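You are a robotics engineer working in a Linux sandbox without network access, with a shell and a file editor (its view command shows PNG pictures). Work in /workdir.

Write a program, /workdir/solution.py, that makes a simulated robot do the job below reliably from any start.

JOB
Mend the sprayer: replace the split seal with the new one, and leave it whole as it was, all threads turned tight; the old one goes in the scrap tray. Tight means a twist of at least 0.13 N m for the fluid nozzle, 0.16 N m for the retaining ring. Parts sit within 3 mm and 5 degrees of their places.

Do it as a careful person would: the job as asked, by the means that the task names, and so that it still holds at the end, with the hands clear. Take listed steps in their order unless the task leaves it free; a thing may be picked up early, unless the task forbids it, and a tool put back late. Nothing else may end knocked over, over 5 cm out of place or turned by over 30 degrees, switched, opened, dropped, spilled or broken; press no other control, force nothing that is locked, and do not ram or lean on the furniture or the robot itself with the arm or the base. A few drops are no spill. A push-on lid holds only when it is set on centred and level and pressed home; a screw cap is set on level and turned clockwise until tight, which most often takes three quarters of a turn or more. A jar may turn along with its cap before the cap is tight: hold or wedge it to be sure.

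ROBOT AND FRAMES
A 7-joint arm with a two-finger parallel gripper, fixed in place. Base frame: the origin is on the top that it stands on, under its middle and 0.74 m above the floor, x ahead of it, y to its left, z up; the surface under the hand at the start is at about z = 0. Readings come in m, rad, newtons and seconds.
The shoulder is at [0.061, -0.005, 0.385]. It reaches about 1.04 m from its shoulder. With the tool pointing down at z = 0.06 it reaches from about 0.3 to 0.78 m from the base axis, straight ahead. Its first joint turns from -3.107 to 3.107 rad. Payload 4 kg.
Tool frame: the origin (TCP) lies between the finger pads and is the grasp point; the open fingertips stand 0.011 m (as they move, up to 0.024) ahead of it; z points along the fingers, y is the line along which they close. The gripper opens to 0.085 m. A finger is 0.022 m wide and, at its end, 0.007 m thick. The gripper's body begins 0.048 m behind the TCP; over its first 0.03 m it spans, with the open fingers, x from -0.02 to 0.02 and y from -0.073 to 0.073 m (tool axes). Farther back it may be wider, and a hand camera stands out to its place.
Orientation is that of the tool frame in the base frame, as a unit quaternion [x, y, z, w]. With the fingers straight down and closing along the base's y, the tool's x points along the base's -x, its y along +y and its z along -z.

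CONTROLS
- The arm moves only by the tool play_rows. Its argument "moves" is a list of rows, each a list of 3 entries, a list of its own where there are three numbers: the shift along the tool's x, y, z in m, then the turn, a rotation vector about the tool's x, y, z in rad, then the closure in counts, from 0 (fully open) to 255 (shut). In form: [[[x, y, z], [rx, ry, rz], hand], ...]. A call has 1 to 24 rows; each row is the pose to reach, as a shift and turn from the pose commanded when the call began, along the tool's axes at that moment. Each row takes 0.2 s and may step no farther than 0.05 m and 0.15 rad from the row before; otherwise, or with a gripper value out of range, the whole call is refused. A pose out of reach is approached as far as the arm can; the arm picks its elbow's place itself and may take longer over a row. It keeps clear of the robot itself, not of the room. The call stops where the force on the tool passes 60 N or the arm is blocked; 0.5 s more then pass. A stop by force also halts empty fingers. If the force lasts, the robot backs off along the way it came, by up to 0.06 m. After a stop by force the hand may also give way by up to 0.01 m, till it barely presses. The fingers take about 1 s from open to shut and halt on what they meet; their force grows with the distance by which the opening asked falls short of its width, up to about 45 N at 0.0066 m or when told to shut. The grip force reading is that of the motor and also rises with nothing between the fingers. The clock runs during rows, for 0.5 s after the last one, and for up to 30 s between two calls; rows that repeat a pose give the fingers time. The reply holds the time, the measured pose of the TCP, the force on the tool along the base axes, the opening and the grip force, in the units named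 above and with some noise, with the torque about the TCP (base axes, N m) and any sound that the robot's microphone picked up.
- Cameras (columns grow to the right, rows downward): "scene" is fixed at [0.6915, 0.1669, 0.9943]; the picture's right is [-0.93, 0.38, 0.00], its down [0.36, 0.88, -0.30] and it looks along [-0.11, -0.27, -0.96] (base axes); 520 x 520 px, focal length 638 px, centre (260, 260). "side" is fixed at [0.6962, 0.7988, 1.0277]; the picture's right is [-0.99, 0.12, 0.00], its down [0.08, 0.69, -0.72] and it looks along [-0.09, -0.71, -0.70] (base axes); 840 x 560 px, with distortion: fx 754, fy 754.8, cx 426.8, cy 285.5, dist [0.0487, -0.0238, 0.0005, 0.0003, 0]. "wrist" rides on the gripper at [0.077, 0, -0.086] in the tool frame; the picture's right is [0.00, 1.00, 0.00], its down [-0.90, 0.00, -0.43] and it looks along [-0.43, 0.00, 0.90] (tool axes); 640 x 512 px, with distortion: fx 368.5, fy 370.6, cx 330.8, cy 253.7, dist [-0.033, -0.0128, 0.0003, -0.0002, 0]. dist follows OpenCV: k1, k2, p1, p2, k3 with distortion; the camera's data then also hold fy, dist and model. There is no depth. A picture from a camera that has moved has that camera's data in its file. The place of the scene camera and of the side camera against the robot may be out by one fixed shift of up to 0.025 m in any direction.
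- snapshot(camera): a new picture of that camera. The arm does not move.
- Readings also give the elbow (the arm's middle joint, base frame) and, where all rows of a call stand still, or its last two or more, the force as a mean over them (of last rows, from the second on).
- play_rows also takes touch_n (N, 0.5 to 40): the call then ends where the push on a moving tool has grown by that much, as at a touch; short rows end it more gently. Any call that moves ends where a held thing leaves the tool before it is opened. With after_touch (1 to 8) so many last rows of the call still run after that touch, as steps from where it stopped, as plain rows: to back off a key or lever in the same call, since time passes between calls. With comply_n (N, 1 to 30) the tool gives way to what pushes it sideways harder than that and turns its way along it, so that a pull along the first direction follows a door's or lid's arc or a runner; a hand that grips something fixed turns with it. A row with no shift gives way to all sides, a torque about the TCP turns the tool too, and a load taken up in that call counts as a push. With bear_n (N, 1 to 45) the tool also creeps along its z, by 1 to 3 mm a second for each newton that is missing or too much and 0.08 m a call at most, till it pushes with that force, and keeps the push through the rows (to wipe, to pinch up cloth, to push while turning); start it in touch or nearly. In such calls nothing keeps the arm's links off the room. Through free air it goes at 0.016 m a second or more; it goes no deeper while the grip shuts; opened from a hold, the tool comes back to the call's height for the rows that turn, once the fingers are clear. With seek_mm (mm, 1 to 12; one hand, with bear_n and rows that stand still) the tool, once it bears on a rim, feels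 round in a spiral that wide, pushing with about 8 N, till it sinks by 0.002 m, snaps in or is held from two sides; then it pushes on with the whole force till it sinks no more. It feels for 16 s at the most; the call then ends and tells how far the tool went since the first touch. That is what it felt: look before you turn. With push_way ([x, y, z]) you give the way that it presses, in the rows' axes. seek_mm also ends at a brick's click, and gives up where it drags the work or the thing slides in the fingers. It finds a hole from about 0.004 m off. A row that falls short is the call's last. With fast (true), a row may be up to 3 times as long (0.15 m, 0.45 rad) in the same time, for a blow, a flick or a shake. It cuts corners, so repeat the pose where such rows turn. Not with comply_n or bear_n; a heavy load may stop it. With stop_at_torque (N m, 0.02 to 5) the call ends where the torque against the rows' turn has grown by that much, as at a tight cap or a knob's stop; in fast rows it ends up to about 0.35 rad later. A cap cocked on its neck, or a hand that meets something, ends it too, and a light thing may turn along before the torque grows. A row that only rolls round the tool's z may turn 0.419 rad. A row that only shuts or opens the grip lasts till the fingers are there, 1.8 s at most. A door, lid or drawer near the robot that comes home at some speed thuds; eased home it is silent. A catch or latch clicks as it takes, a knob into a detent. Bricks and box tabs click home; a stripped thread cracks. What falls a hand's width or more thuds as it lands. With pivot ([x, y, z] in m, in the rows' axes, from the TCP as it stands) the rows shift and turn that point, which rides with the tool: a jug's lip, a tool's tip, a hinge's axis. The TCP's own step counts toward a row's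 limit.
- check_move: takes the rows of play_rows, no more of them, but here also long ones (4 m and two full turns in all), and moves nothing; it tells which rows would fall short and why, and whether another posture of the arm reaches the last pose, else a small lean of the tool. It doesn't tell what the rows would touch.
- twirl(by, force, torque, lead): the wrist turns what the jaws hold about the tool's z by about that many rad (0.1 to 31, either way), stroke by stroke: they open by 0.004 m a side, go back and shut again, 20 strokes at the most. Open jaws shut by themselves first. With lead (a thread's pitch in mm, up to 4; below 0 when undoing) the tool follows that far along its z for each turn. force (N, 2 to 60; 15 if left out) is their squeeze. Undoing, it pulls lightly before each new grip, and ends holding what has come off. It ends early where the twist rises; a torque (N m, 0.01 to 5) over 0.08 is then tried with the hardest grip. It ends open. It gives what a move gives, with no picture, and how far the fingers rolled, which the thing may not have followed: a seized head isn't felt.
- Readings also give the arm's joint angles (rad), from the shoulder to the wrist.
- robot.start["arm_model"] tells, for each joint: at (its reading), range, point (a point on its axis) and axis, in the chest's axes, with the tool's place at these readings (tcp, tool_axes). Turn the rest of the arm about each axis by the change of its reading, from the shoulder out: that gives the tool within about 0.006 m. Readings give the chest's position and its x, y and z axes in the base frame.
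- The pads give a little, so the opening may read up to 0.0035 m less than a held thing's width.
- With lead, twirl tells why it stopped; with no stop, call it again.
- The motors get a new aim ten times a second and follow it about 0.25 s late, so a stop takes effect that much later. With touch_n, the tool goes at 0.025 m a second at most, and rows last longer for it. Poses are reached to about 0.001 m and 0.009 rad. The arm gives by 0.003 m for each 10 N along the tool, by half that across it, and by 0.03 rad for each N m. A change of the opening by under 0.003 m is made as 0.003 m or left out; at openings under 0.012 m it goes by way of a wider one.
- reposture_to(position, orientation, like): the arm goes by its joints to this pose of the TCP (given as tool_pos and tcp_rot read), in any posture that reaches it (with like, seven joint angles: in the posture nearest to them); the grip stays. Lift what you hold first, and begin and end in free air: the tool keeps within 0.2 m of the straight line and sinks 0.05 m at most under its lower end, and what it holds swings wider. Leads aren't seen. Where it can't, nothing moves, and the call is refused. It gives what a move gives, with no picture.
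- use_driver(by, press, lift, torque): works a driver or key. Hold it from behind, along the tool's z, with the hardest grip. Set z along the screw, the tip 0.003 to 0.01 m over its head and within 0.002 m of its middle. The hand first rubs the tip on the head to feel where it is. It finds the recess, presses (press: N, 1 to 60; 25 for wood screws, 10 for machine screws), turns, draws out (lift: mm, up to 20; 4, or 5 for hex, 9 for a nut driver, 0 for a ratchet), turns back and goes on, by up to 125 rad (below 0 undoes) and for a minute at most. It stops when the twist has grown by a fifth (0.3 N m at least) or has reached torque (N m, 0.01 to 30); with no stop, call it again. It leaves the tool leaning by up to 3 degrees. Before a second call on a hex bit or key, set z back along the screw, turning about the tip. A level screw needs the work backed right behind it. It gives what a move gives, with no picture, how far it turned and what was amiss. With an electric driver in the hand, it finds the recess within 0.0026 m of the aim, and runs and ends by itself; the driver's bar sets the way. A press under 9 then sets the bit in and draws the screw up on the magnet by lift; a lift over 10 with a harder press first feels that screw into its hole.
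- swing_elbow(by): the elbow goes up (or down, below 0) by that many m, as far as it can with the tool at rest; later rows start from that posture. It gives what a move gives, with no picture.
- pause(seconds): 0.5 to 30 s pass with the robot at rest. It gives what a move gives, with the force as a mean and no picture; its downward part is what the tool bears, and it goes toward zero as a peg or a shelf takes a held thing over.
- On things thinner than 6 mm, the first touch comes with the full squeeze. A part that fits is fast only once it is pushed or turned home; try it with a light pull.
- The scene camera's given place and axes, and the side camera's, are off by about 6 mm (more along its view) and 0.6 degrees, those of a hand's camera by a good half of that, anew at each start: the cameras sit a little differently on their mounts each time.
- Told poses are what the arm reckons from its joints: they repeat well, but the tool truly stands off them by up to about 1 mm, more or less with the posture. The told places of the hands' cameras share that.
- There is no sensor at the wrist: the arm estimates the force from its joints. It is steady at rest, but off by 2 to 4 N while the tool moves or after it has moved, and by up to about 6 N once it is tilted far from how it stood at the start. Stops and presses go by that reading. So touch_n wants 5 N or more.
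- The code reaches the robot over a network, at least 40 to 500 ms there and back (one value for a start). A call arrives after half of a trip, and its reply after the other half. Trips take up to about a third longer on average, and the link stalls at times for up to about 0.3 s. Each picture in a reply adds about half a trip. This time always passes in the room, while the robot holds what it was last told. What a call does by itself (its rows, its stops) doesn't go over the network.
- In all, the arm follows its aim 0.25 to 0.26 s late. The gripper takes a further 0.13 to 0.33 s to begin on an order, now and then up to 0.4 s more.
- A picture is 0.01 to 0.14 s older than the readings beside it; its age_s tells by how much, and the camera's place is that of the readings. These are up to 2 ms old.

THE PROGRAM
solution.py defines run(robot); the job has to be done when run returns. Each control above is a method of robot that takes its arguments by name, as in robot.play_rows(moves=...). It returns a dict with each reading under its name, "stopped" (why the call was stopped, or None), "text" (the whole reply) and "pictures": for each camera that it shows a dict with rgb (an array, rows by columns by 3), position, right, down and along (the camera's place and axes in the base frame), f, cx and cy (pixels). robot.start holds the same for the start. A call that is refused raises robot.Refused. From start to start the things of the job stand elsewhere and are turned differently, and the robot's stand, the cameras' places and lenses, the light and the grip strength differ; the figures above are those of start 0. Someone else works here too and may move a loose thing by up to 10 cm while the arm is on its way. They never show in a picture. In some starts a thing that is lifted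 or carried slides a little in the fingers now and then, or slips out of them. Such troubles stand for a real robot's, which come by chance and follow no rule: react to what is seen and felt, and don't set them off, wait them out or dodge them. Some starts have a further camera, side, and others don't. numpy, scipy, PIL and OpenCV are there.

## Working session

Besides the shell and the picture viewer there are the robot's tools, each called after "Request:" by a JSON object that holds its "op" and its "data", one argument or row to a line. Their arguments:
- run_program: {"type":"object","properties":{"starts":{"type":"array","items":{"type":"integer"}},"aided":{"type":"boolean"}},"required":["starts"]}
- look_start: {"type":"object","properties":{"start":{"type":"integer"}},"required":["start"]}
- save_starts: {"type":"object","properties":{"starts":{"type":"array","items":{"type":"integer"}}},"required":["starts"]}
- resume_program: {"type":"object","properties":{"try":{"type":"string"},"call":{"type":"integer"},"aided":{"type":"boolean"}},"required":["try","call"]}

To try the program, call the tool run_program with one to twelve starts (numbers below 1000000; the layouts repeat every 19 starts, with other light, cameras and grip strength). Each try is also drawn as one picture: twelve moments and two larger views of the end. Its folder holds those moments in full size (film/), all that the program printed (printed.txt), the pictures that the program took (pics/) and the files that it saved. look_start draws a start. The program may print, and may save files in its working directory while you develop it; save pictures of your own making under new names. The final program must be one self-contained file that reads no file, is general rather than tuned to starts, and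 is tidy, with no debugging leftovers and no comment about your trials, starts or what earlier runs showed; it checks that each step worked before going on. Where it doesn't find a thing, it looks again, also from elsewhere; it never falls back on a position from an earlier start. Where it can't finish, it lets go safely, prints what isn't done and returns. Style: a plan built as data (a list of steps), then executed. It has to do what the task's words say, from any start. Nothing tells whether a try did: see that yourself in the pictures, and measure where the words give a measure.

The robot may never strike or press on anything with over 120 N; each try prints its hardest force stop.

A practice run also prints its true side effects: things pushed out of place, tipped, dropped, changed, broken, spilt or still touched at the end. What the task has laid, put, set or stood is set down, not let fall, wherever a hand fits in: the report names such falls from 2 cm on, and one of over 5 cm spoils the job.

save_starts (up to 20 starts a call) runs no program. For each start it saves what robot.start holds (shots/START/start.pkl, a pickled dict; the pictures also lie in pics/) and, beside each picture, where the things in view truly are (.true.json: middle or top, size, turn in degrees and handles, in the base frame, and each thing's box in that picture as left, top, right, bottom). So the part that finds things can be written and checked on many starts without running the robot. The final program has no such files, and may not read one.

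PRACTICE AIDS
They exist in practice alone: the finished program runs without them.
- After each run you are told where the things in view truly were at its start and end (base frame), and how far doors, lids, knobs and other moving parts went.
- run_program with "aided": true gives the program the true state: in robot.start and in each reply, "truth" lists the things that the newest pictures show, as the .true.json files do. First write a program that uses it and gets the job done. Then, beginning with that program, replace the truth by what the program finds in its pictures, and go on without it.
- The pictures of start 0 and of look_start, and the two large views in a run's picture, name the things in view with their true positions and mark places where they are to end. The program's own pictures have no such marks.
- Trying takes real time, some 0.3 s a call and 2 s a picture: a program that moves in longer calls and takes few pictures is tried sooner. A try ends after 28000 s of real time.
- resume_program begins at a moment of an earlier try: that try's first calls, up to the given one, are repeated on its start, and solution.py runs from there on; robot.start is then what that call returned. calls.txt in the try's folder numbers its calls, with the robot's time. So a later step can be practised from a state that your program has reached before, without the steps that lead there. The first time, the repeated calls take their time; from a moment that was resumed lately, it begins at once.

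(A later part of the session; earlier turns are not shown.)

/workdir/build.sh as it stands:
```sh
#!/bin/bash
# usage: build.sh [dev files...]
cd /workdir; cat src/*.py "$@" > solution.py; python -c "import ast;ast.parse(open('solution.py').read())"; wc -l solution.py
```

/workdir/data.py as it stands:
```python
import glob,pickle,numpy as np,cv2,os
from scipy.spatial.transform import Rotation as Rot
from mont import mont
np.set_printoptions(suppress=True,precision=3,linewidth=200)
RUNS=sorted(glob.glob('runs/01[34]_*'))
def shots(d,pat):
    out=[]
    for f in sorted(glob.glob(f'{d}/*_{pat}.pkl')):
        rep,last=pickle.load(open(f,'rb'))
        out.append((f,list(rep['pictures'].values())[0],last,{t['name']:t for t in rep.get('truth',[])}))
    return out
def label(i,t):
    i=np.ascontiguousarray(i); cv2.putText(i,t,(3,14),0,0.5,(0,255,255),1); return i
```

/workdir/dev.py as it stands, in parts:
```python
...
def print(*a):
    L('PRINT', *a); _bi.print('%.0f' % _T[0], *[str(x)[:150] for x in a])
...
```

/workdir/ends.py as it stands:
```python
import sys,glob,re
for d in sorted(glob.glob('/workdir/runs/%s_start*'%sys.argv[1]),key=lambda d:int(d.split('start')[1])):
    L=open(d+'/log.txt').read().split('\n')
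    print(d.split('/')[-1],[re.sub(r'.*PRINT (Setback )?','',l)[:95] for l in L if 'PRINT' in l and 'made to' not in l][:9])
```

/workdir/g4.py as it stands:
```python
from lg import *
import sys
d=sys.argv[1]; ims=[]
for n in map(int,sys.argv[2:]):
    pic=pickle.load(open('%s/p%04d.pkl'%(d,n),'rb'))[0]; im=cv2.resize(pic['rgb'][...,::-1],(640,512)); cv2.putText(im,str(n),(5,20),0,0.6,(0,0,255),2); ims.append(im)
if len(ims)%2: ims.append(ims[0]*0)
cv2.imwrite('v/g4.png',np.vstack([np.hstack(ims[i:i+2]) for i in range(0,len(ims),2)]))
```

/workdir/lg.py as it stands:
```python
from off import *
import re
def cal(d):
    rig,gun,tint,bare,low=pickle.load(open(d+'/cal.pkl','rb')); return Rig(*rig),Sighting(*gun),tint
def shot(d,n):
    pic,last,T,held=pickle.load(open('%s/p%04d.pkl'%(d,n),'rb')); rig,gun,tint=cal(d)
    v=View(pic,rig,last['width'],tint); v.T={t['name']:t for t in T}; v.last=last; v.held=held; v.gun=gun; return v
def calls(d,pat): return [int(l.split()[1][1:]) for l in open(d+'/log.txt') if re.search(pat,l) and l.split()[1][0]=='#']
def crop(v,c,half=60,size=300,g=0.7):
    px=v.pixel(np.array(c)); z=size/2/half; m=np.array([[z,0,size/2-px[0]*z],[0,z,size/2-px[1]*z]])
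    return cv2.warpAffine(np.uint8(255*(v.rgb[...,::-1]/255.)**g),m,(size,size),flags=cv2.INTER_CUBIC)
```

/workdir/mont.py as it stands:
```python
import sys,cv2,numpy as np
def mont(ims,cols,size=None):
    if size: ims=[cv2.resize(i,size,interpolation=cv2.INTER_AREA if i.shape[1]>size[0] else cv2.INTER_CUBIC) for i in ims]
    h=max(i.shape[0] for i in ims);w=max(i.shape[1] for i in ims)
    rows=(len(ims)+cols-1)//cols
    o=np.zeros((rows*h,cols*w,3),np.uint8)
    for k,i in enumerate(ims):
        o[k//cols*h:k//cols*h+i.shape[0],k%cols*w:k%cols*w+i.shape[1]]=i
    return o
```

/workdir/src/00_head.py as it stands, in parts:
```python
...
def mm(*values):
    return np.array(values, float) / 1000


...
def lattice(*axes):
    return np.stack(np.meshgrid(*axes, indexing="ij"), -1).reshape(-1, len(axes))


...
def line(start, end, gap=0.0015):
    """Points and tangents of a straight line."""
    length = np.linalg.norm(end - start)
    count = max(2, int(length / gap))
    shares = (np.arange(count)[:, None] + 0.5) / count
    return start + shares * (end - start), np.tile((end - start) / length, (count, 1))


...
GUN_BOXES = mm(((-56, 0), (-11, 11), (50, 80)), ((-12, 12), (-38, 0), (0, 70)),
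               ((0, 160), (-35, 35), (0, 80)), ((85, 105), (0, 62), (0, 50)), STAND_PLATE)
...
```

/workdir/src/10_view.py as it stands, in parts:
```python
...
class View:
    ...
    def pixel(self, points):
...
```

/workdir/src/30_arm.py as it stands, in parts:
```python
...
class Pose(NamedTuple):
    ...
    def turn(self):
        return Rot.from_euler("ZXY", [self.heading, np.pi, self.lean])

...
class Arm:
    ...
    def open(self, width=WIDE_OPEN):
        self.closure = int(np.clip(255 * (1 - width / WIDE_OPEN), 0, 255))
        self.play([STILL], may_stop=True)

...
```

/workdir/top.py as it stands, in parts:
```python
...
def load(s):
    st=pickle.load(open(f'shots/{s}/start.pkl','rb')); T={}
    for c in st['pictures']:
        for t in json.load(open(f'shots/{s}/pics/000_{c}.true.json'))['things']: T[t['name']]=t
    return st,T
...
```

```bash
cd /workdir && python -c "
import pickle,glob
for f in sorted(glob.glob('shots/*/start.pkl'),key=lambda f:int(f.split('/')[1])):
    s=pickle.load(open(f,'rb')); print(f.split('/')[1], s['joint angles'], s['tool_pos'])
"; grep -h "repos" runs/02*/log.txt | cut -c1-200 | head -40
```

```text
0 [0.183, 0.532, 0.864, 1.395, -0.403, 1.395, -2.461] [0.5203, -0.1573, 0.3782]
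1 [0.248, 0.524, -0.408, 1.386, 0.208, 1.276, 2.475] [0.4951, 0.2366, 0.3508]
2 [0.23, 0.298, 0.904, 1.585, -0.239, 1.375, -2.443] [0.427, -0.1711, 0.4131]
3 [-0.648, 0.592, -1.168, 1.438, 0.541, 1.463, 2.628] [0.5073, 0.0134, 0.3976]
4 [1.016, 0.529, 0.063, 1.398, -0.035, 1.215, 2.192] [0.3429, 0.4217, 0.3285]
5 [-1.176, 0.363, 0.072, 1.637, -0.028, 1.141, -1.888] [0.2081, -0.41, 0.3374]
6 [-0.286, 0.241, 0.396, 1.52, -0.094, 1.4, -2.452] [0.4001, -0.2265, 0.4292]
7 [0.859, 0.284, -0.052, 1.56, 0.017, 1.297, 2.232] [0.3214, 0.3294, 0.3945]
8 [0.108, 0.403, 0.74, 1.648, -0.286, 1.204, -2.445] [0.4572, -0.1717, 0.3463]
9 [0.246, 0.501, -0.452, 1.349, 0.218, 1.34, 2.443] [0.4855, 0.2444, 0.3751]
10 [0.3, 0.311, 0.752, 1.646, -0.22, 1.271, -2.648] [0.4571, -0.1041, 0.3808]
11 [-0.25, 0.494, 0.52, 1.4, -0.246, 1.314, -2.361] [0.4743, -0.2647, 0.3631]
12 [1.237, 0.377, -0.14, 1.593, 0.056, 1.175, 1.752] [0.1611, 0.4308, 0.346]
13 [-0.113, 0.454, -0.759, 1.618, 0.332, 1.201, 2.424] [0.4571, 0.1707, 0.3445]
14 [2.056, -0.785, 1.374, 1.574, 0.775, 1.705, 2.512] [0.4549, -0.0676, 0.4245]
15 [-0.737, 0.279, 0.138, 1.59, -0.042, 1.276, -2.262] [0.3404, -0.3095, 0.388]
16 [-0.572, 0.49, -1.29, 1.499, 0.471, 1.504, 2.424] [0.4496, 0.0981, 0.4315]
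17 [-1.257, 0.349, 0.063, 1.567, -0.023, 1.227, -1.817] [0.1785, -0.4237, 0.3647]
18 [-0.236, 0.517, 0.466, 1.482, -0.241, 1.201, -2.405] [0.4844, -0.2463, 0.3243]
19 [-0.37, 0.48, 0.363, 1.403, -0.175, 1.29, -2.396] [0.4684, -0.2748, 0.359]
20 [0.265, 0.276, -0.454, 1.515, 0.122, 1.379, 2.416] [0.3961, 0.2337, 0.4215]
21 [0.689, 0.222, -0.124, 1.693, 0.03, 1.227, 2.321] [0.3316, 0.2756, 0.3805]
22 [0.48, 0.541, 0.862, 1.443, -0.412, 1.346, -2.738] [0.5433, -0.0187, 0.3609]
26 [1.182, 0.332, -0.063, 1.548, 0.023, 1.26, 1.895] [0.2067, 0.4111, 0.3781]
34 [-0.051, 0.496, 0.628, 1.405, -0.291, 1.332, -2.45] [0.5024, -0.2066, 0.3681]
35 [1.347, 0.311, -0.087, 1.719, 0.03, 1.114, 1.696] [0.1224, 0.4047, 0.3374]
38 [-0.799, 0.344, 0.065, 1.487, -0.023, 1.311, -2.276] [0.3577, -0.3328, 0.3906]
57 [0.295, 0.422, -0.377, 1.384, 0.155, 1.365, 2.468] [0.4612, 0.241, 0.3966]
1000 [0.712, 0.311, -0.099, 1.669, 0.033, 1.164, 2.321] [0.3526, 0.2951, 0.3521]
  10.3 #4   . repos 0 {'position': [0.22048516726893727, -0.45237651473817825, 0.39], 'orientation': [0.8168060046537834, -0.5769124290232649, -3.5325697979583295e-17, 5.0014942956179694e-17], 'like':
  10.0 #3   . repos 0 {'position': [0.49560168755976575, 0.20162135252766303, 0.39], 'orientation': [0.9766021492269797, 0.21505404466143843, 1.3168262371916126e-17, 5.979963480456232e-17], 'like': [0
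  10.0 #4   . repos 0 {'position': [0.26318014329194805, 0.4348767979231169, 0.39], 'orientation': [0.843591122876349, 0.5369860495433944, 3.2880912338005e-17, 5.1655058420982116e-17], 'like': [1.1337
  10.8 #4   . repos 0 {'position': [0.4274258093928125, -0.30886611110971146, 0.39], 'orientation': [0.9395398970333899, -0.3424394572511862, -2.0968369261221103e-17, 5.753022637865874e-17], 'like': [
  10.0 #3   . repos 0 {'position': [0.3929288601987066, 0.34577214180264737, 0.39], 'orientation': [0.9202178524894632, 0.3914065711759073, 2.3966740227790778e-17, 5.634709237847362e-17], 'like': [0.8
   9.3 #4   . repos 0 {'position': [0.1321824744921442, 0.4745415581128706, 0.39], 'orientation': [0.7584128675042267, 0.6517744413553024, 3.9909674168591267e-17, 4.643939453106084e-17], 'like': [1.41
   8.4 #4   . repos 0 {'position': [0.035896920147229346, -0.47939445297334315, 0.39], 'orientation': [0.6891245353006696, -0.724642929204885, -4.437158218877623e-17, 4.219670781849361e-17], 'like': [
   9.1 #4   . repos 0 {'position': [0.10078527328908987, 0.4782641126853804, 0.39], 'orientation': [0.736535579368801, 0.6763988027220811, 4.141748143503493e-17, 4.5099796986607173e-17], 'like': [1.48
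   9.6 #3   . repos 0 {'position': [0.4328762000736467, -0.3022636918629788, 0.39], 'orientation': [0.9425564749181073, -0.3340468404130645, -2.0454469693857308e-17, 5.771493850120363e-17], 'like': [-
  11.8 #4   . repos 0 {'position': [0.5399933723020618, 0.0025224087880992953, 0.39], 'orientation': [0.9999965480680326, 0.0026275182242842528, 1.6088908915355236e-19, 6.123212858749592e-17], 'like':
  11.3 #4   . repos 0 {'position': [0.46528241645857255, 0.2571889634286435, 0.39], 'orientation': [0.96029640414354, 0.2789817488456671, 1.7082705287218852e-17, 5.880119587835496e-17], 'like': [0.565
   8.1 #4   . repos 0 {'position': [-0.02488453154628463, 0.47243477465589656, 0.39], 'orientation': [0.6415439291058876, 0.7670862969884026, 4.697048891383216e-17, 3.928323596459709e-17], 'like': [1.
  11.3 #4   . repos 0 {'position': [0.46528241645857255, 0.2571889634286435, 0.39], 'orientation': [0.96029640414354, 0.2789817488456671, 1.7082705287218852e-17, 5.880119587835496e-17], 'like': [0.565
  11.2 #4   . repos 0 {'position': [0.4599090845827623, -0.2654669924268873, 0.39], 'orientation': [0.9573776491578672, -0.288839119395133, -1.7686295151789493e-17, 5.862247368081998e-17], 'like': [-0
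  11.6 #4   . repos 0 {'position': [0.5392409366518038, -0.026983784706779083, 0.39], 'orientation': [0.9996045763262069, -0.028119228078032382, -1.7218061330128368e-18, 6.120812724054677e-17], 'like'
  11.2 #4   . repos 0 {'position': [0.4390416406767481, 0.294495220051326, 0.39], 'orientation': [0.9459572095880514, 0.32429147017519183, 1.9857125547041903e-17, 5.792317344261846e-17], 'like': [0.66
  12.0 #4   . repos 0 {'position': [0.41319005178642293, 0.3250488998890842, 0.39], 'orientation': [0.9316148903619943, 0.3634469645709116, 2.2254708091079416e-17, 5.704495967599144e-17], 'like': [0.7
  12.1 #4   . repos 0 {'position': [0.504909833229692, 0.18015337991702424, 0.39], 'orientation': [0.981553739205142, 0.19118644578631663, 1.1706793443628581e-17, 6.010283224543465e-17], 'like': [0.38
  10.3 #3   . repos 0 {'position': [0.5268177466564925, -0.11171925262261076, 0.39], 'orientation': [0.9931105105175925, -0.11718154248637842, -7.175300046254646e-18, 6.081048039524818e-17], 'like': [
  10.5 #4   . repos 0 {'position': [0.4387329673982342, -0.29489208094780717, 0.39], 'orientation': [0.9457872423047871, -0.3247868413182807, -1.9887458281280587e-17, 5.791276594814798e-17], 'like': [
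  10.6 #3   . repos 0 {'position': [0.5118934490353131, -0.16184038655097452, 0.39], 'orientation': [0.985252425901666, -0.17110715138439467, -1.0477291262706027e-17, 6.0329311486632e-17], 'like': [-0
  10.3 #3   . repos 0 {'position': [0.5247899183629519, 0.11987631871291575, 0.39], 'orientation': [0.99204645302597, 0.1258722965492877, 7.70745525352058e-18, 6.074532566518697e-17], 'like': [0.25241
  10.4 #3   . repos 0 {'position': [0.5210751792750002, -0.13345290950940847, 0.39], 'orientation': [0.9900942607035581, -0.14040425535529444, -8.597281095376448e-18, 6.062578836123887e-17], 'like': [
```

```bash
cd /workdir && for d in runs/0*; do [ -f $d/log.txt ] && grep -H "PRINT" $d/log.txt | grep -E "left the tool|slid" | grep -v "made to" | cut -c1-190; done; echo; for r in 018 020 021; do python ends.py $r; done
```

```text
runs/015_start13/log.txt: 494.2 #266 PRINT Setback (screw on the fluid nozzle): stopped in row 8: the held thing left the tool; the commanded pose is now the measured one
runs/015_start13/log.txt: 608.0 #338 PRINT Setback (screw on the fluid nozzle): the fluid nozzle has slid in the fingers
runs/015_start13/log.txt: 643.9 #361 PRINT Setback (screw on the fluid nozzle): the fluid nozzle has slid in the fingers
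runs/015_start13/log.txt: 648.7 #364 PRINT Setback (clear the hand): stopped in row 4: the held thing left the tool; the commanded pose is now the measured one
runs/015_start14/log.txt: 564.4 #292 PRINT Setback (put the split seal in the scrap tray): stopped in row 4: the held thing left the tool; the commanded pose is now the measured one
runs/015_start16/log.txt: 456.1 #278 PRINT Setback (screw on the fluid nozzle): the fluid nozzle has slid in the fingers
runs/015_start7/log.txt: 451.9 #229 PRINT Setback (put on the new seal): the new seal has slid in the fingers
runs/015_start8/log.txt: 465.3 #281 PRINT Setback (screw on the fluid nozzle): the fluid nozzle has slid in the fingers
runs/015_start8/log.txt: 497.9 #306 PRINT Setback (screw on the fluid nozzle): the fluid nozzle has slid in the fingers
runs/015_start8/log.txt: 530.0 #330 PRINT Setback (screw on the fluid nozzle): the fluid nozzle has slid in the fingers
runs/015_start8/log.txt: 561.9 #353 PRINT Setback (screw on the fluid nozzle): the fluid nozzle has slid in the fingers
runs/016_start12/log.txt: 588.6 #331 PRINT Setback (put on the air cap): stopped in row 6: the held thing left the tool; the commanded pose is now the measured one
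runs/016_start18/log.txt: 196.4 #92 PRINT Setback (take off the air cap): stopped in row 6: the held thing left the tool; the commanded pose is now the measured one
runs/016_start2/log.txt: 713.6 #431 PRINT Setback (screw on the retaining ring): the retaining ring has slid in the fingers
runs/016_start5/log.txt: 242.5 #128 PRINT Setback (take off the fluid nozzle): stopped in row 6: the held thing left the tool; the commanded pose is now the measured one
runs/017_start41/log.txt: 728.6 #400 PRINT Setback (put on the air cap): the air cap has slid in the fingers
runs/017_start42/log.txt: 394.3 #194 PRINT Setback (take off the air baffle): stopped in row 5: the held thing left the tool; the commanded pose is now the measured one
runs/017_start49/log.txt: 247.8 #141 PRINT Setback (take off the air cap): stopped in row 6: the held thing left the tool; the commanded pose is now the measured one
runs/017_start49/log.txt: 576.5 #333 PRINT Setback (screw the fluid nozzle on tight): the fluid nozzle has slid in the fingers
runs/018_start45/log.txt: 970.1 #450 PRINT Setback (put on the new seal): stopped in row 5: the held thing left the tool; the commanded pose is now the measured one
runs/018_start53/log.txt: 949.9 #501 PRINT Setback (put on the new seal): stopped in row 8: the held thing left the tool; the commanded pose is now the measured one
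runs/018_start53/log.txt:1907.6 #999 PRINT Setback (screw the fluid nozzle on tight): the fluid nozzle has slid in the fingers
runs/018_start55/log.txt: 398.2 #204 PRINT Setback (take off the fluid nozzle): stopped in row 6: the held thing left the tool; the commanded pose is now the measured one
runs/020_start106/log.txt: 344.4 #177 PRINT Setback (put the split seal in the scrap tray): stopped in row 5: the held thing left the tool; the commanded pose is now the measured one
runs/020_start106/log.txt: 890.0 #466 PRINT Setback (line up the cap and screw the retaining ring on tight): the retaining ring has slid in the fingers
runs/020_start107/log.txt: 603.9 #344 PRINT Setback (put on the air cap): stopped in row 5: the held thing left the tool; the commanded pose is now the measured one
runs/020_start107/log.txt: 738.7 #415 PRINT Setback (put on the air cap): stopped in row 4: the held thing left the tool; the commanded pose is now the measured one
runs/020_start109/log.txt: 618.6 #358 PRINT Setback (screw the fluid nozzle on tight): the fluid nozzle has slid in the fingers
runs/020_start109/log.txt: 756.5 #441 PRINT Setback (put on the air cap): stopped in row 4: the held thing left the tool; the commanded pose is now the measured one
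runs/020_start110/log.txt: 282.9 #134 PRINT Setback (take off the fluid nozzle): stopped in row 20: the held thing left the tool; the commanded pose is now the measured one
runs/021_start110/log.txt:1023.1 #522 PRINT Setback (line up the cap and screw the retaining ring on tight): the retaining ring has slid in the fingers
runs/021_start118/log.txt: 363.2 #198 PRINT Setback (take off the air baffle): stopped in row 7: the held thing left the tool; the commanded pose is now the measured one
runs/021_start120/log.txt: 438.9 #258 PRINT Setback (put on the air baffle): stopped in row 8: the held thing left the tool; the commanded pose is now the measured one

018_start40 ['The sprayer is mended.']
018_start43 ["(put the split seal in the scrap tray): the split seal doesn't show in the tray", 'The sprayer is mended.']
018_start45 ['(put on the new seal): stopped in row 5: the held thing left the tool; the commanded pose is no', 'The sprayer is mended.']
018_start50 ["(take off the air cap): the arm can't get to a pose", '(clear the hand): the robot refused: it found no way there; nothing moved', '(take off the fluid nozzle): the robot refused: it found no way there; nothing moved', '(take off the fluid nozzle): the robot refused: it found no way there; nothing moved', '(take off the fluid nozzle): the robot refused: it found no way there; nothing moved', '(take off the fluid nozzle): the robot refused: it found no way there; nothing moved', 'Not done: take off the fluid nozzle; take off the air baffle; put the split seal in the scrap t']
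018_start51 ['The sprayer is mended.']
018_start52 ["(take off the air baffle): the arm can't get to a pose", '(clear the hand): the robot refused: it found no way there; nothing moved', '(put the split seal in the scrap tray): the robot refused: it found no way there; nothing moved', '(put the split seal in the scrap tray): the robot refused: it found no way there; nothing moved', 'The sprayer is mended.']
018_start53 ['(take off the retaining ring): the fingers missed the retaining ring', '(put on the new seal): stopped in row 8: the held thing left the tool; the commanded pose is no', '(put on the new seal): the new seal is nowhere to be seen', '(screw the fluid nozzle on tight): the fluid nozzle has slid in the fingers', 'The sprayer is mended.']
018_start54 ['The sprayer is mended.']
018_start55 ['(take off the fluid nozzle): stopped in row 6: the held thing left the tool; the commanded pose', 'The sprayer is mended.']
018_start56 ['The sprayer is mended.']
020_start100 ['(put on the new seal): something is in the way of the new seal', '(clear the hand): something is in the way of the new seal', '(clear the hand): something is in the way of the new seal', '(clear the hand): something is in the way of the new seal', '(clear the hand): something is in the way of the new seal', '(put on the new seal): the new seal is not found standing within reach', '(put on the new seal): the new seal is nowhere to be seen', '(put on the new seal): the new seal is nowhere to be seen', 'Not done: put on the new seal; put on the air baffle; screw the fluid nozzle on tight; put on t']
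020_start101 ["(take off the fluid nozzle): the fluid nozzle doesn't come off", "(take off the fluid nozzle): the fluid nozzle doesn't come off", 'Not done: take off the fluid nozzle; take off the air baffle; put the split seal in the scrap t']
020_start102 ['(put on the new seal): the fingers missed the new seal', "(screw the fluid nozzle on tight): the fluid nozzle doesn't come off", 'The sprayer is mended.']
020_start103 ['The sprayer is mended.']
020_start104 ["(take off the retaining ring): the retaining ring doesn't come off", '(put on the new seal): the new seal is not found standing within reach', '(put on the new seal): the new seal is not found standing within reach', '(put on the new seal): the new seal is not found standing within reach', 'Not done: put on the new seal; put on the air baffle; screw the fluid nozzle on tight; put on t']
020_start105 ['(take off the air baffle): the air baffle is nowhere to be seen', '(take off the air baffle): the air baffle is nowhere to be seen', "(take off the air baffle): stopped in row 14: the arm was blocked (arm near the robot's body); ", 'Not done: take off the air baffle; put the split seal in the scrap tray; put on the new seal; p']
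020_start106 ['(put the split seal in the scrap tray): stopped in row 5: the held thing left the tool; the com', '(line up the cap and screw the retaining ring on tight): the retaining ring has slid in the fin', 'The sprayer is mended.']
020_start107 ['(put on the air cap): stopped in row 5: the held thing left the tool; the commanded pose is now', '(put on the air cap): stopped in row 4: the held thing left the tool; the commanded pose is now', 'The sprayer is mended.']
020_start108 ["(take off the fluid nozzle): the fluid nozzle doesn't come off", 'The sprayer is mended.']
020_start109 ['(screw the fluid nozzle on tight): the fluid nozzle has slid in the fingers', '(put on the air cap): stopped in row 4: the held thing left the tool; the commanded pose is now', 'The sprayer is mended.']
020_start110 ['(take off the fluid nozzle): stopped in row 20: the held thing left the tool; the commanded pos', "(take off the fluid nozzle): the hand can't get at the fallen fluid nozzle", "(take off the fluid nozzle): the hand can't get at the fallen fluid nozzle", "(take off the fluid nozzle): the hand can't get at the fallen fluid nozzle", 'Not done: take off the fluid nozzle; take off the air baffle; put the split seal in the scrap t']
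020_start111 ['The sprayer is mended.']
021_start110 ['(line up the cap and screw the retaining ring on tight): the retaining ring has slid in the fin', 'The sprayer is mended.']
021_start112 ['(put on the new seal): the new seal is not found standing within reach', '(put on the new seal): the new seal is not found standing within reach', 'Not done: put on the new seal; put on the air baffle; screw the fluid nozzle on tight; put on t']
021_start113 ['(put the split seal in the scrap tray): the fingers met something on their way to the split sea', '(put the split seal in the scrap tray): the fingers met something on their way to the split sea', '(put the split seal in the scrap tray): the fingers met something on their way to the split sea', '(put the split seal in the scrap tray): the fingers missed the split seal', '(put the split seal in the scrap tray): the fingers met something on their way to the split sea', 'Not done: put the split seal in the scrap tray; put on the new seal; put on the air baffle; scr']
021_start114 ['(take off the fluid nozzle): the fingers met something on their way to the fluid nozzle', '(take off the fluid nozzle): the fingers met something on their way to the fluid nozzle', '(take off the fluid nozzle): the fingers met something on their way to the fluid nozzle', '(take off the fluid nozzle): the fingers met something on their way to the fluid nozzle', 'Not done: take off the fluid nozzle; take off the air baffle; put the split seal in the scrap t']
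021_start115 ['The sprayer is mended.']
021_start116 ['The sprayer is mended.']
021_start117 ['(take off the fluid nozzle): the fluid nozzle is nowhere to be seen', '(take off the fluid nozzle): the fluid nozzle is nowhere to be seen', '(take off the fluid nozzle): the fluid nozzle is nowhere to be seen', '(take off the fluid nozzle): the fluid nozzle is nowhere to be seen', '(take off the fluid nozzle): the fluid nozzle is nowhere to be seen', 'Not done: take off the fluid nozzle; take off the air baffle; put the split seal in the scrap t']
021_start118 ['(take off the air baffle): stopped in row 7: the held thing left the tool; the commanded pose i', '(screw the fluid nozzle on tight): the fluid nozzle is nowhere to be seen', '(screw the fluid nozzle on tight): stopped in row 5: the arm was blocked (hand on something out', '(screw the fluid nozzle on tight): the fluid nozzle is nowhere to be seen', '(screw the fluid nozzle on tight): stopped in row 5: the arm was blocked; the commanded pose is', '(screw the fluid nozzle on tight): stopped in row 2: the force on the tool passed its limit at ', 'Not done: screw the fluid nozzle on tight; put on the air cap; line up the cap and screw the re']
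021_start119 ['The sprayer is mended.']
021_start120 ['(put on the air baffle): stopped in row 8: the held thing left the tool; the commanded pose is ', '(put on the air baffle): the fingers met something on their way to the air baffle', 'The sprayer is mended.']
021_start121 ['(find the gun): the robot refused: it found no way there; nothing moved', '(find the gun): the robot refused: it found no way there; nothing moved', '(find the gun): the robot refused: it found no way there; nothing moved', '(find the gun): the robot refused: it found no way there; nothing moved', '(find the gun): the robot refused: it found no way there; nothing moved', '(find the gun): the robot refused: it found no way there; nothing moved', 'Not done: find the gun; find the new seal; find the scrap tray; take off the retaining ring; ta']
021_start123 ['(put the split seal in the scrap tray): the fingers met something on their way to the split sea', '(put the split seal in the scrap tray): the fingers met something on their way to the split sea', '(put the split seal in the scrap tray): the fingers met something on their way to the split sea', '(put the split seal in the scrap tray): the fingers missed the split seal', '(put the split seal in the scrap tray): the fingers met something on their way to the split sea', 'Not done: put the split seal in the scrap tray; put on the new seal; put on the air baffle; scr']
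```

```bash
cd /workdir && ls runs/021_start117/p00[0-2]*.pkl | head -20; python g4.py runs/021_start117 $(ls runs/021_start117/p00[0-3]*.pkl | sed 's/.*p0*\([0-9]*\).pkl/\1/' | sed -n '3p;6p;7p;8p')
```

```text
runs/021_start117/p0004.pkl
runs/021_start117/p0005.pkl
runs/021_start117/p0008.pkl
runs/021_start117/p0011.pkl
runs/021_start117/p0014.pkl
runs/021_start117/p0017.pkl
runs/021_start117/p0020.pkl
runs/021_start117/p0023.pkl
runs/021_start117/p0026.pkl
runs/021_start117/p0029.pkl
```

View /workdir/v/g4.png

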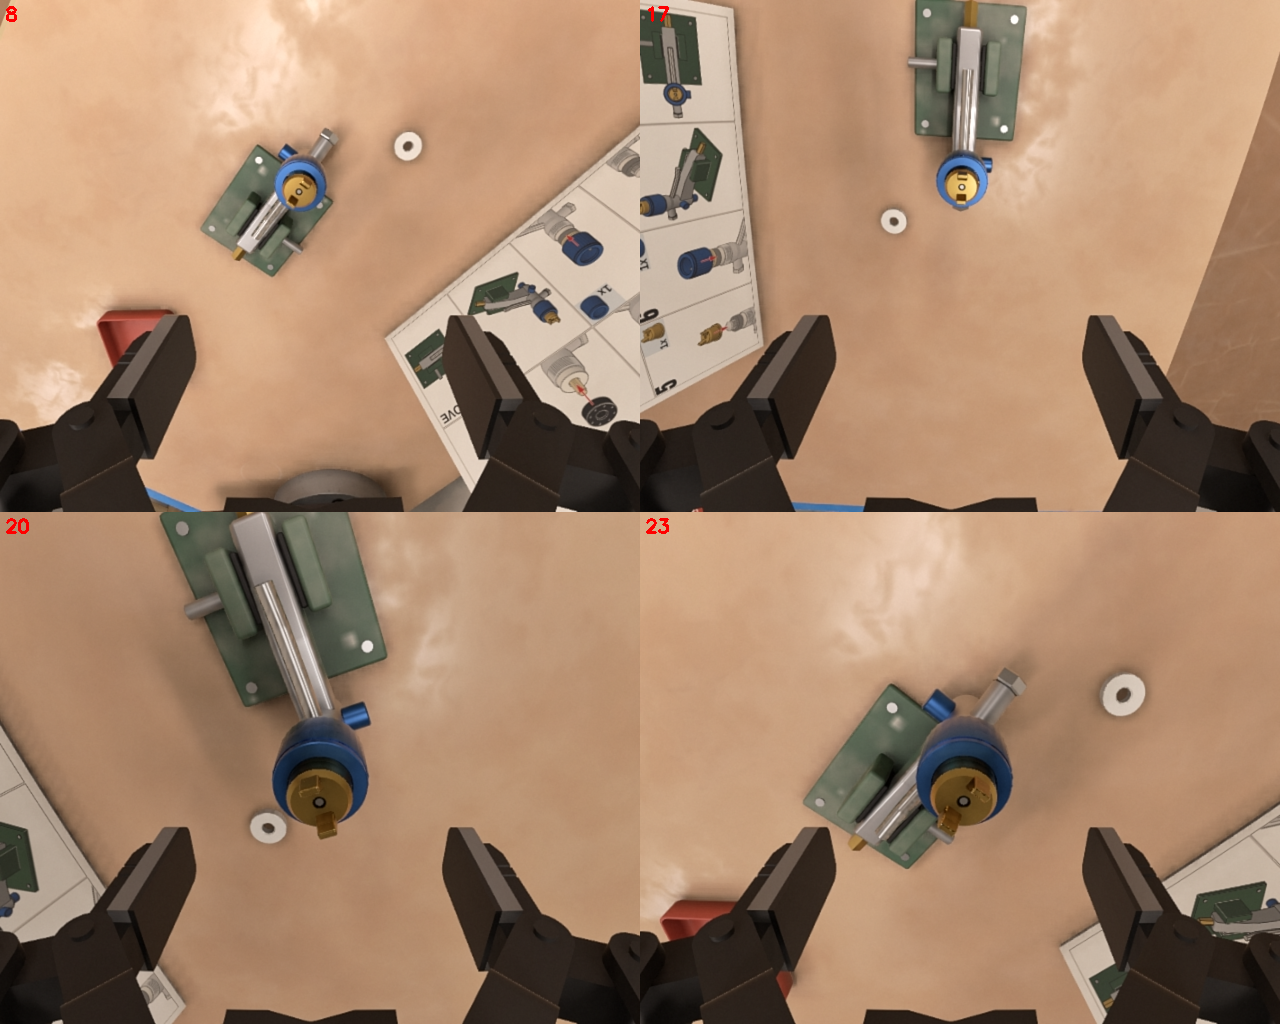

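```bash
cd /workdir && cat off.py; cat > g6.py <<'E'
from lg import *
import sys
d=sys.argv[1]; ims=[]
B=mm(((-56, 0), (-11, 11), (50, 80)), ((-12, 12), (-38, 0), (0, 70)),
     ((0, 160), (-13, 13), (0, 80)), ((68, 122), (-32, 32), (0, 48)), ((85, 105), (0, 62), (0, 50)), ((20,150),(-55,55),(0,8)))
if len(sys.argv)>2 and sys.argv[2]=='G': B=GUN_BOXES; sys.argv.pop(2)
for n in map(int,sys.argv[2:]):
    v=shot(d,n); g=v.gun; S=3
    c=v.pixel(g.place+g.turn.apply([0.06,0,0.03])); im=cv2.resize(np.uint8(255*(v.rgb[...,::-1]/255.)**0.7),None,fx=S,fy=S,interpolation=cv2.INTER_CUBIC)
    for b in B:
        P=lattice(*b); px=(v.pixel(g.place+g.turn.apply(P))+0.5)*S-0.5
        for i in range(8):
            for bit in (1,2,4):
                if not i&bit: cv2.line(im,tuple(np.int32(px[i])),tuple(np.int32(px[i+bit])),(0,0,255),1,cv2.LINE_AA)
    m=np.float32([[1,0,400-c[0]*S],[0,1,400-c[1]*S]]); ims.append(cv2.warpAffine(im,m,(800,800)))
if len(ims)%2: ims.append(ims[0]*0)
cv2.imwrite('v/g4.png',np.vstack([np.hstack(ims[i:i+2]) for i in range(0,len(ims),2)]))
E
./build.sh; python g6.py runs/021_start117 8 17 20 23
```

```text
import glob,pickle,os,time,collections,sys
from mont import mont
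for f in sorted(glob.glob('/workdir/src/*.py')): exec(compile(open(f).read(),f,'exec'))
np.set_printoptions(suppress=True,precision=3,linewidth=200)
from data import shots,RUNS,label
PARTS={p.name:p for p in (RING,CAP,NOZZLE,BAFFLE,NEW_SEAL,OLD_SEAL)}
def overlay(v,P,size=300,margin=1.5,gamma=0.7):
    px=v.pixel(P); c=(px.min(0)+px.max(0))/2; z=size/margin/max(np.ptp(px,axis=0).max(),20); m=np.array([[z,0,size/2-c[0]*z],[0,z,size/2-c[1]*z]])
    im=cv2.warpAffine(np.uint8(255*(v.rgb[...,::-1]/255.)**gamma),m,(size,size),flags=cv2.INTER_CUBIC)
    for p in px@m[:,:2].T+m[:,2]: cv2.circle(im,tuple(np.round(p).astype(int)),1,(0,255,0),-1)
    return im
1464 solution.py
```

View /workdir/v/g4.png

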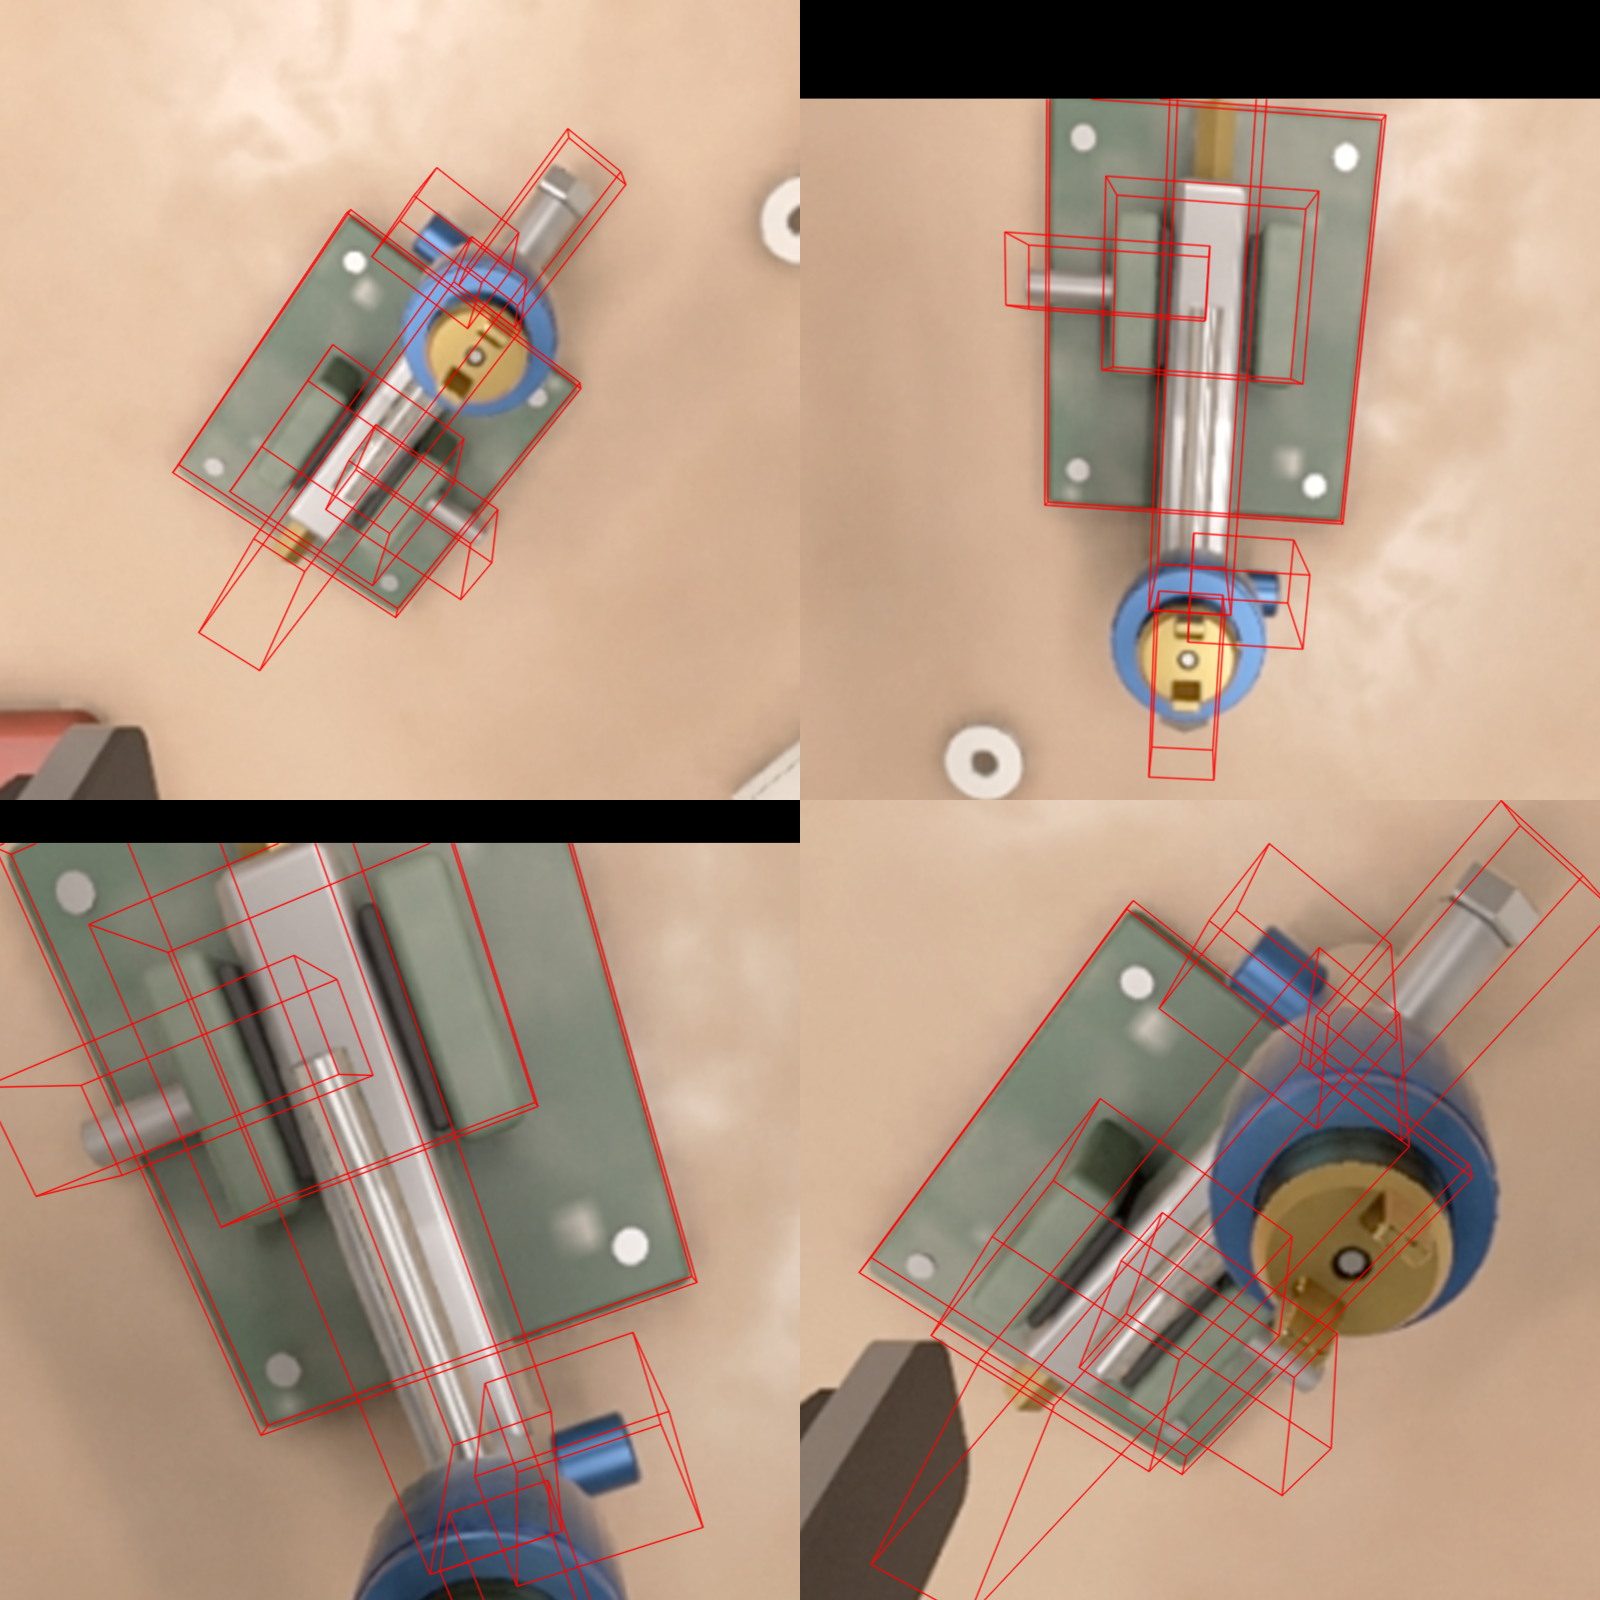

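```bash
cd /workdir && cat > tri.py <<'E'
from lg import *
d='runs/021_start117'; V={n:shot(d,n) for n in (8,17,20,23)}; g=V[8].gun; S=3
org={8:(0,0),17:(800,0),20:(0,800),23:(800,800)}
from scipy.optimize import least_squares
def tri(name,obs):
    def res(p):
        r=[]
        for n,(x,y) in obs.items():
            v=V[n]; c=v.pixel(g.place+g.turn.apply([0.06,0,0.03])); px=(v.pixel(g.place+g.turn.apply(p))+0.5)*S-0.5+400-c*S+org[n]
            r+=list(px-(x,y))
        return r
    s=least_squares(res,[0.05,0,0.03],x_scale=0.01); print(name,(s.x*1000).round(1),np.abs(s.fun).max().round(1))
tri('inlet end top',{8:(568,176),23:(1508,890)})
tri('knob end',{8:(424,232),17:(1279,594),20:(633,1450),23:(1255,955)})
tri('screw end',{8:(482,530),17:(1029,287),20:(92,1142),23:(1312,1380)})
tri('jaw -y front top',{8:(333,388),17:(1275,380),20:(492,1128),23:(1095,1165)})
tri('jaw -y rear top',{8:(272,478),17:(1286,224),20:(410,858),23:(990,1305)})
tri('bar rear top',{8:(305,524),17:(1215,185),20:(268,862),23:(1040,1372)})
tri('trigger end',{8:(345,497),17:(1208,310),20:(320,1058),23:(1112,1372)})
tri('brass end',{8:(288,556),23:(1022,1402)})
E
python tri.py; grep -n "l0\.[3-9]\|l-0\.[3-9]" runs/020_start110/log.txt runs/021_start117/log.txt runs/021_start112/log.txt | head
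```

```text
inlet end top [-46.4  -3.7  72.9] 0.3
knob end [ -0.5 -29.1  46.1] 4.9
screw end [92.  59.4 16.2] 4.8
jaw -y front top [ 67.5 -23.6  33.3] 6.8
jaw -y rear top [114.2 -23.8  36. ] 4.3
bar rear top [122.4  -1.2  36.9] 10.2
trigger end [87.   0.3 69. ] 7.3
brass end [145.3   0.5  23.3] 1.7
runs/020_start110/log.txt:59:  78.9 #46 inspect  new seal [ 0.7831 -0.4073 -0.0004] -> P([ 0.779  -0.4053  0.0273] h-0.513 l0.56) ([0.782, -0.408, 0.004], -110.0, 0)
runs/021_start117/log.txt:421: 348.9 #172 righting  fluid nozzle S([ 0.6548 -0.1734 -0.0001] 0.34 ax[-0.8   0.01 -0.6 ]) -> [P([ 0.6532 -0.1733  0.0303] h-0.011 l0.40), -0.7000] ([0.599, -0.052, 0.019], 129.0, 0)
runs/021_start117/log.txt:430: 369.6 #180 grip  fluid nozzle P([ 0.6532 -0.1733  0.0303] h-0.011 l0.40) -> False ([0.599, -0.052, 0.019], 129.0, 0)
runs/021_start117/log.txt:433: 371.9 #181 free_spot  fluid nozzle -0.7000 -> [[ 0.4    -0.02   -0.0001], P([ 0.4066 -0.0244  0.0272] h-0.582 l-0.70)] ([0.599, -0.052, 0.019], 129.0, 0)
runs/021_start117/log.txt:450: 387.9 #188 set_down  P([ 0.4066 -0.0244  0.0272] h-0.582 l-0.70) -> None 
runs/021_start117/log.txt:529: 422.0 #207 righting  fluid nozzle S([ 0.3821 -0.0129 -0.0001] 0.35 ax[1.   0.02 0.  ]) -> [P([ 0.3837 -0.0129  0.0303] h0.018 l-0.40), 1.0000] ([0.599, -0.052, 0.019], 129.0, 0)
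runs/021_start117/log.txt:539: 443.6 #216 grip  fluid nozzle P([ 0.3837 -0.0129  0.0303] h0.018 l-0.40) -> False ([0.599, -0.052, 0.019], 129.0, 0)
runs/021_start117/log.txt:1345: 730.1 #351 righting  fluid nozzle S([ 0.656   0.2375 -0.0001] 0.36 ax[-0.14 -0.99  0.  ]) -> [P([0.6554 0.2337 0.0302] h-1.712 l-0.50), 1.0000] ([0.599, -0.052, 0.019], 129.0, 0)
runs/021_start117/log.txt:1355: 748.9 #360 grip  fluid nozzle P([0.6554 0.2337 0.0302] h-1.712 l-0.50) -> False ([0.599, -0.052, 0.019], 129.0, 0)
runs/021_start117/log.txt:1483: 804.1 #387 righting  fluid nozzle S([ 0.4533 -0.0644 -0.0001] 0.35 ax[-0.13  0.99  0.  ]) -> [P([ 0.4526 -0.0586  0.0299] h1.698 l-0.60), 0.9708] ([0.599, -0.052, 0.019], 129.0, 0)
```

```bash
cd /workdir && python - <<'E'
import cv2,glob,json,numpy as np
ims=[]
for s in (0,1,2,3,4,5,6,7,8,9,10,11):
    f='shots/%d/pics/000_side.png'%s
    try: T=json.load(open(f.replace('.png','.true.json')))
    except Exception as e: continue
    T=T if isinstance(T,list) else T.get('things',T)
    b=[t for t in T if t['name']=='air cap']
    if not b: continue
    l,t,r,bo=b[0]['box']; c=((l+r)/2,(t+bo)/2+30); im=cv2.imread(f); z=3
    ims.append(cv2.warpAffine(im,np.float32([[z,0,250-c[0]*z],[0,z,250-c[1]*z]]),(500,500),flags=cv2.INTER_CUBIC))
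ims=ims[:6]; print(len(ims))
while len(ims)<6: ims.append(ims[0]*0)
cv2.imwrite('v/g5.png',np.vstack([np.hstack(ims[:3]),np.hstack(ims[3:])]))
E
```

```text
6
```

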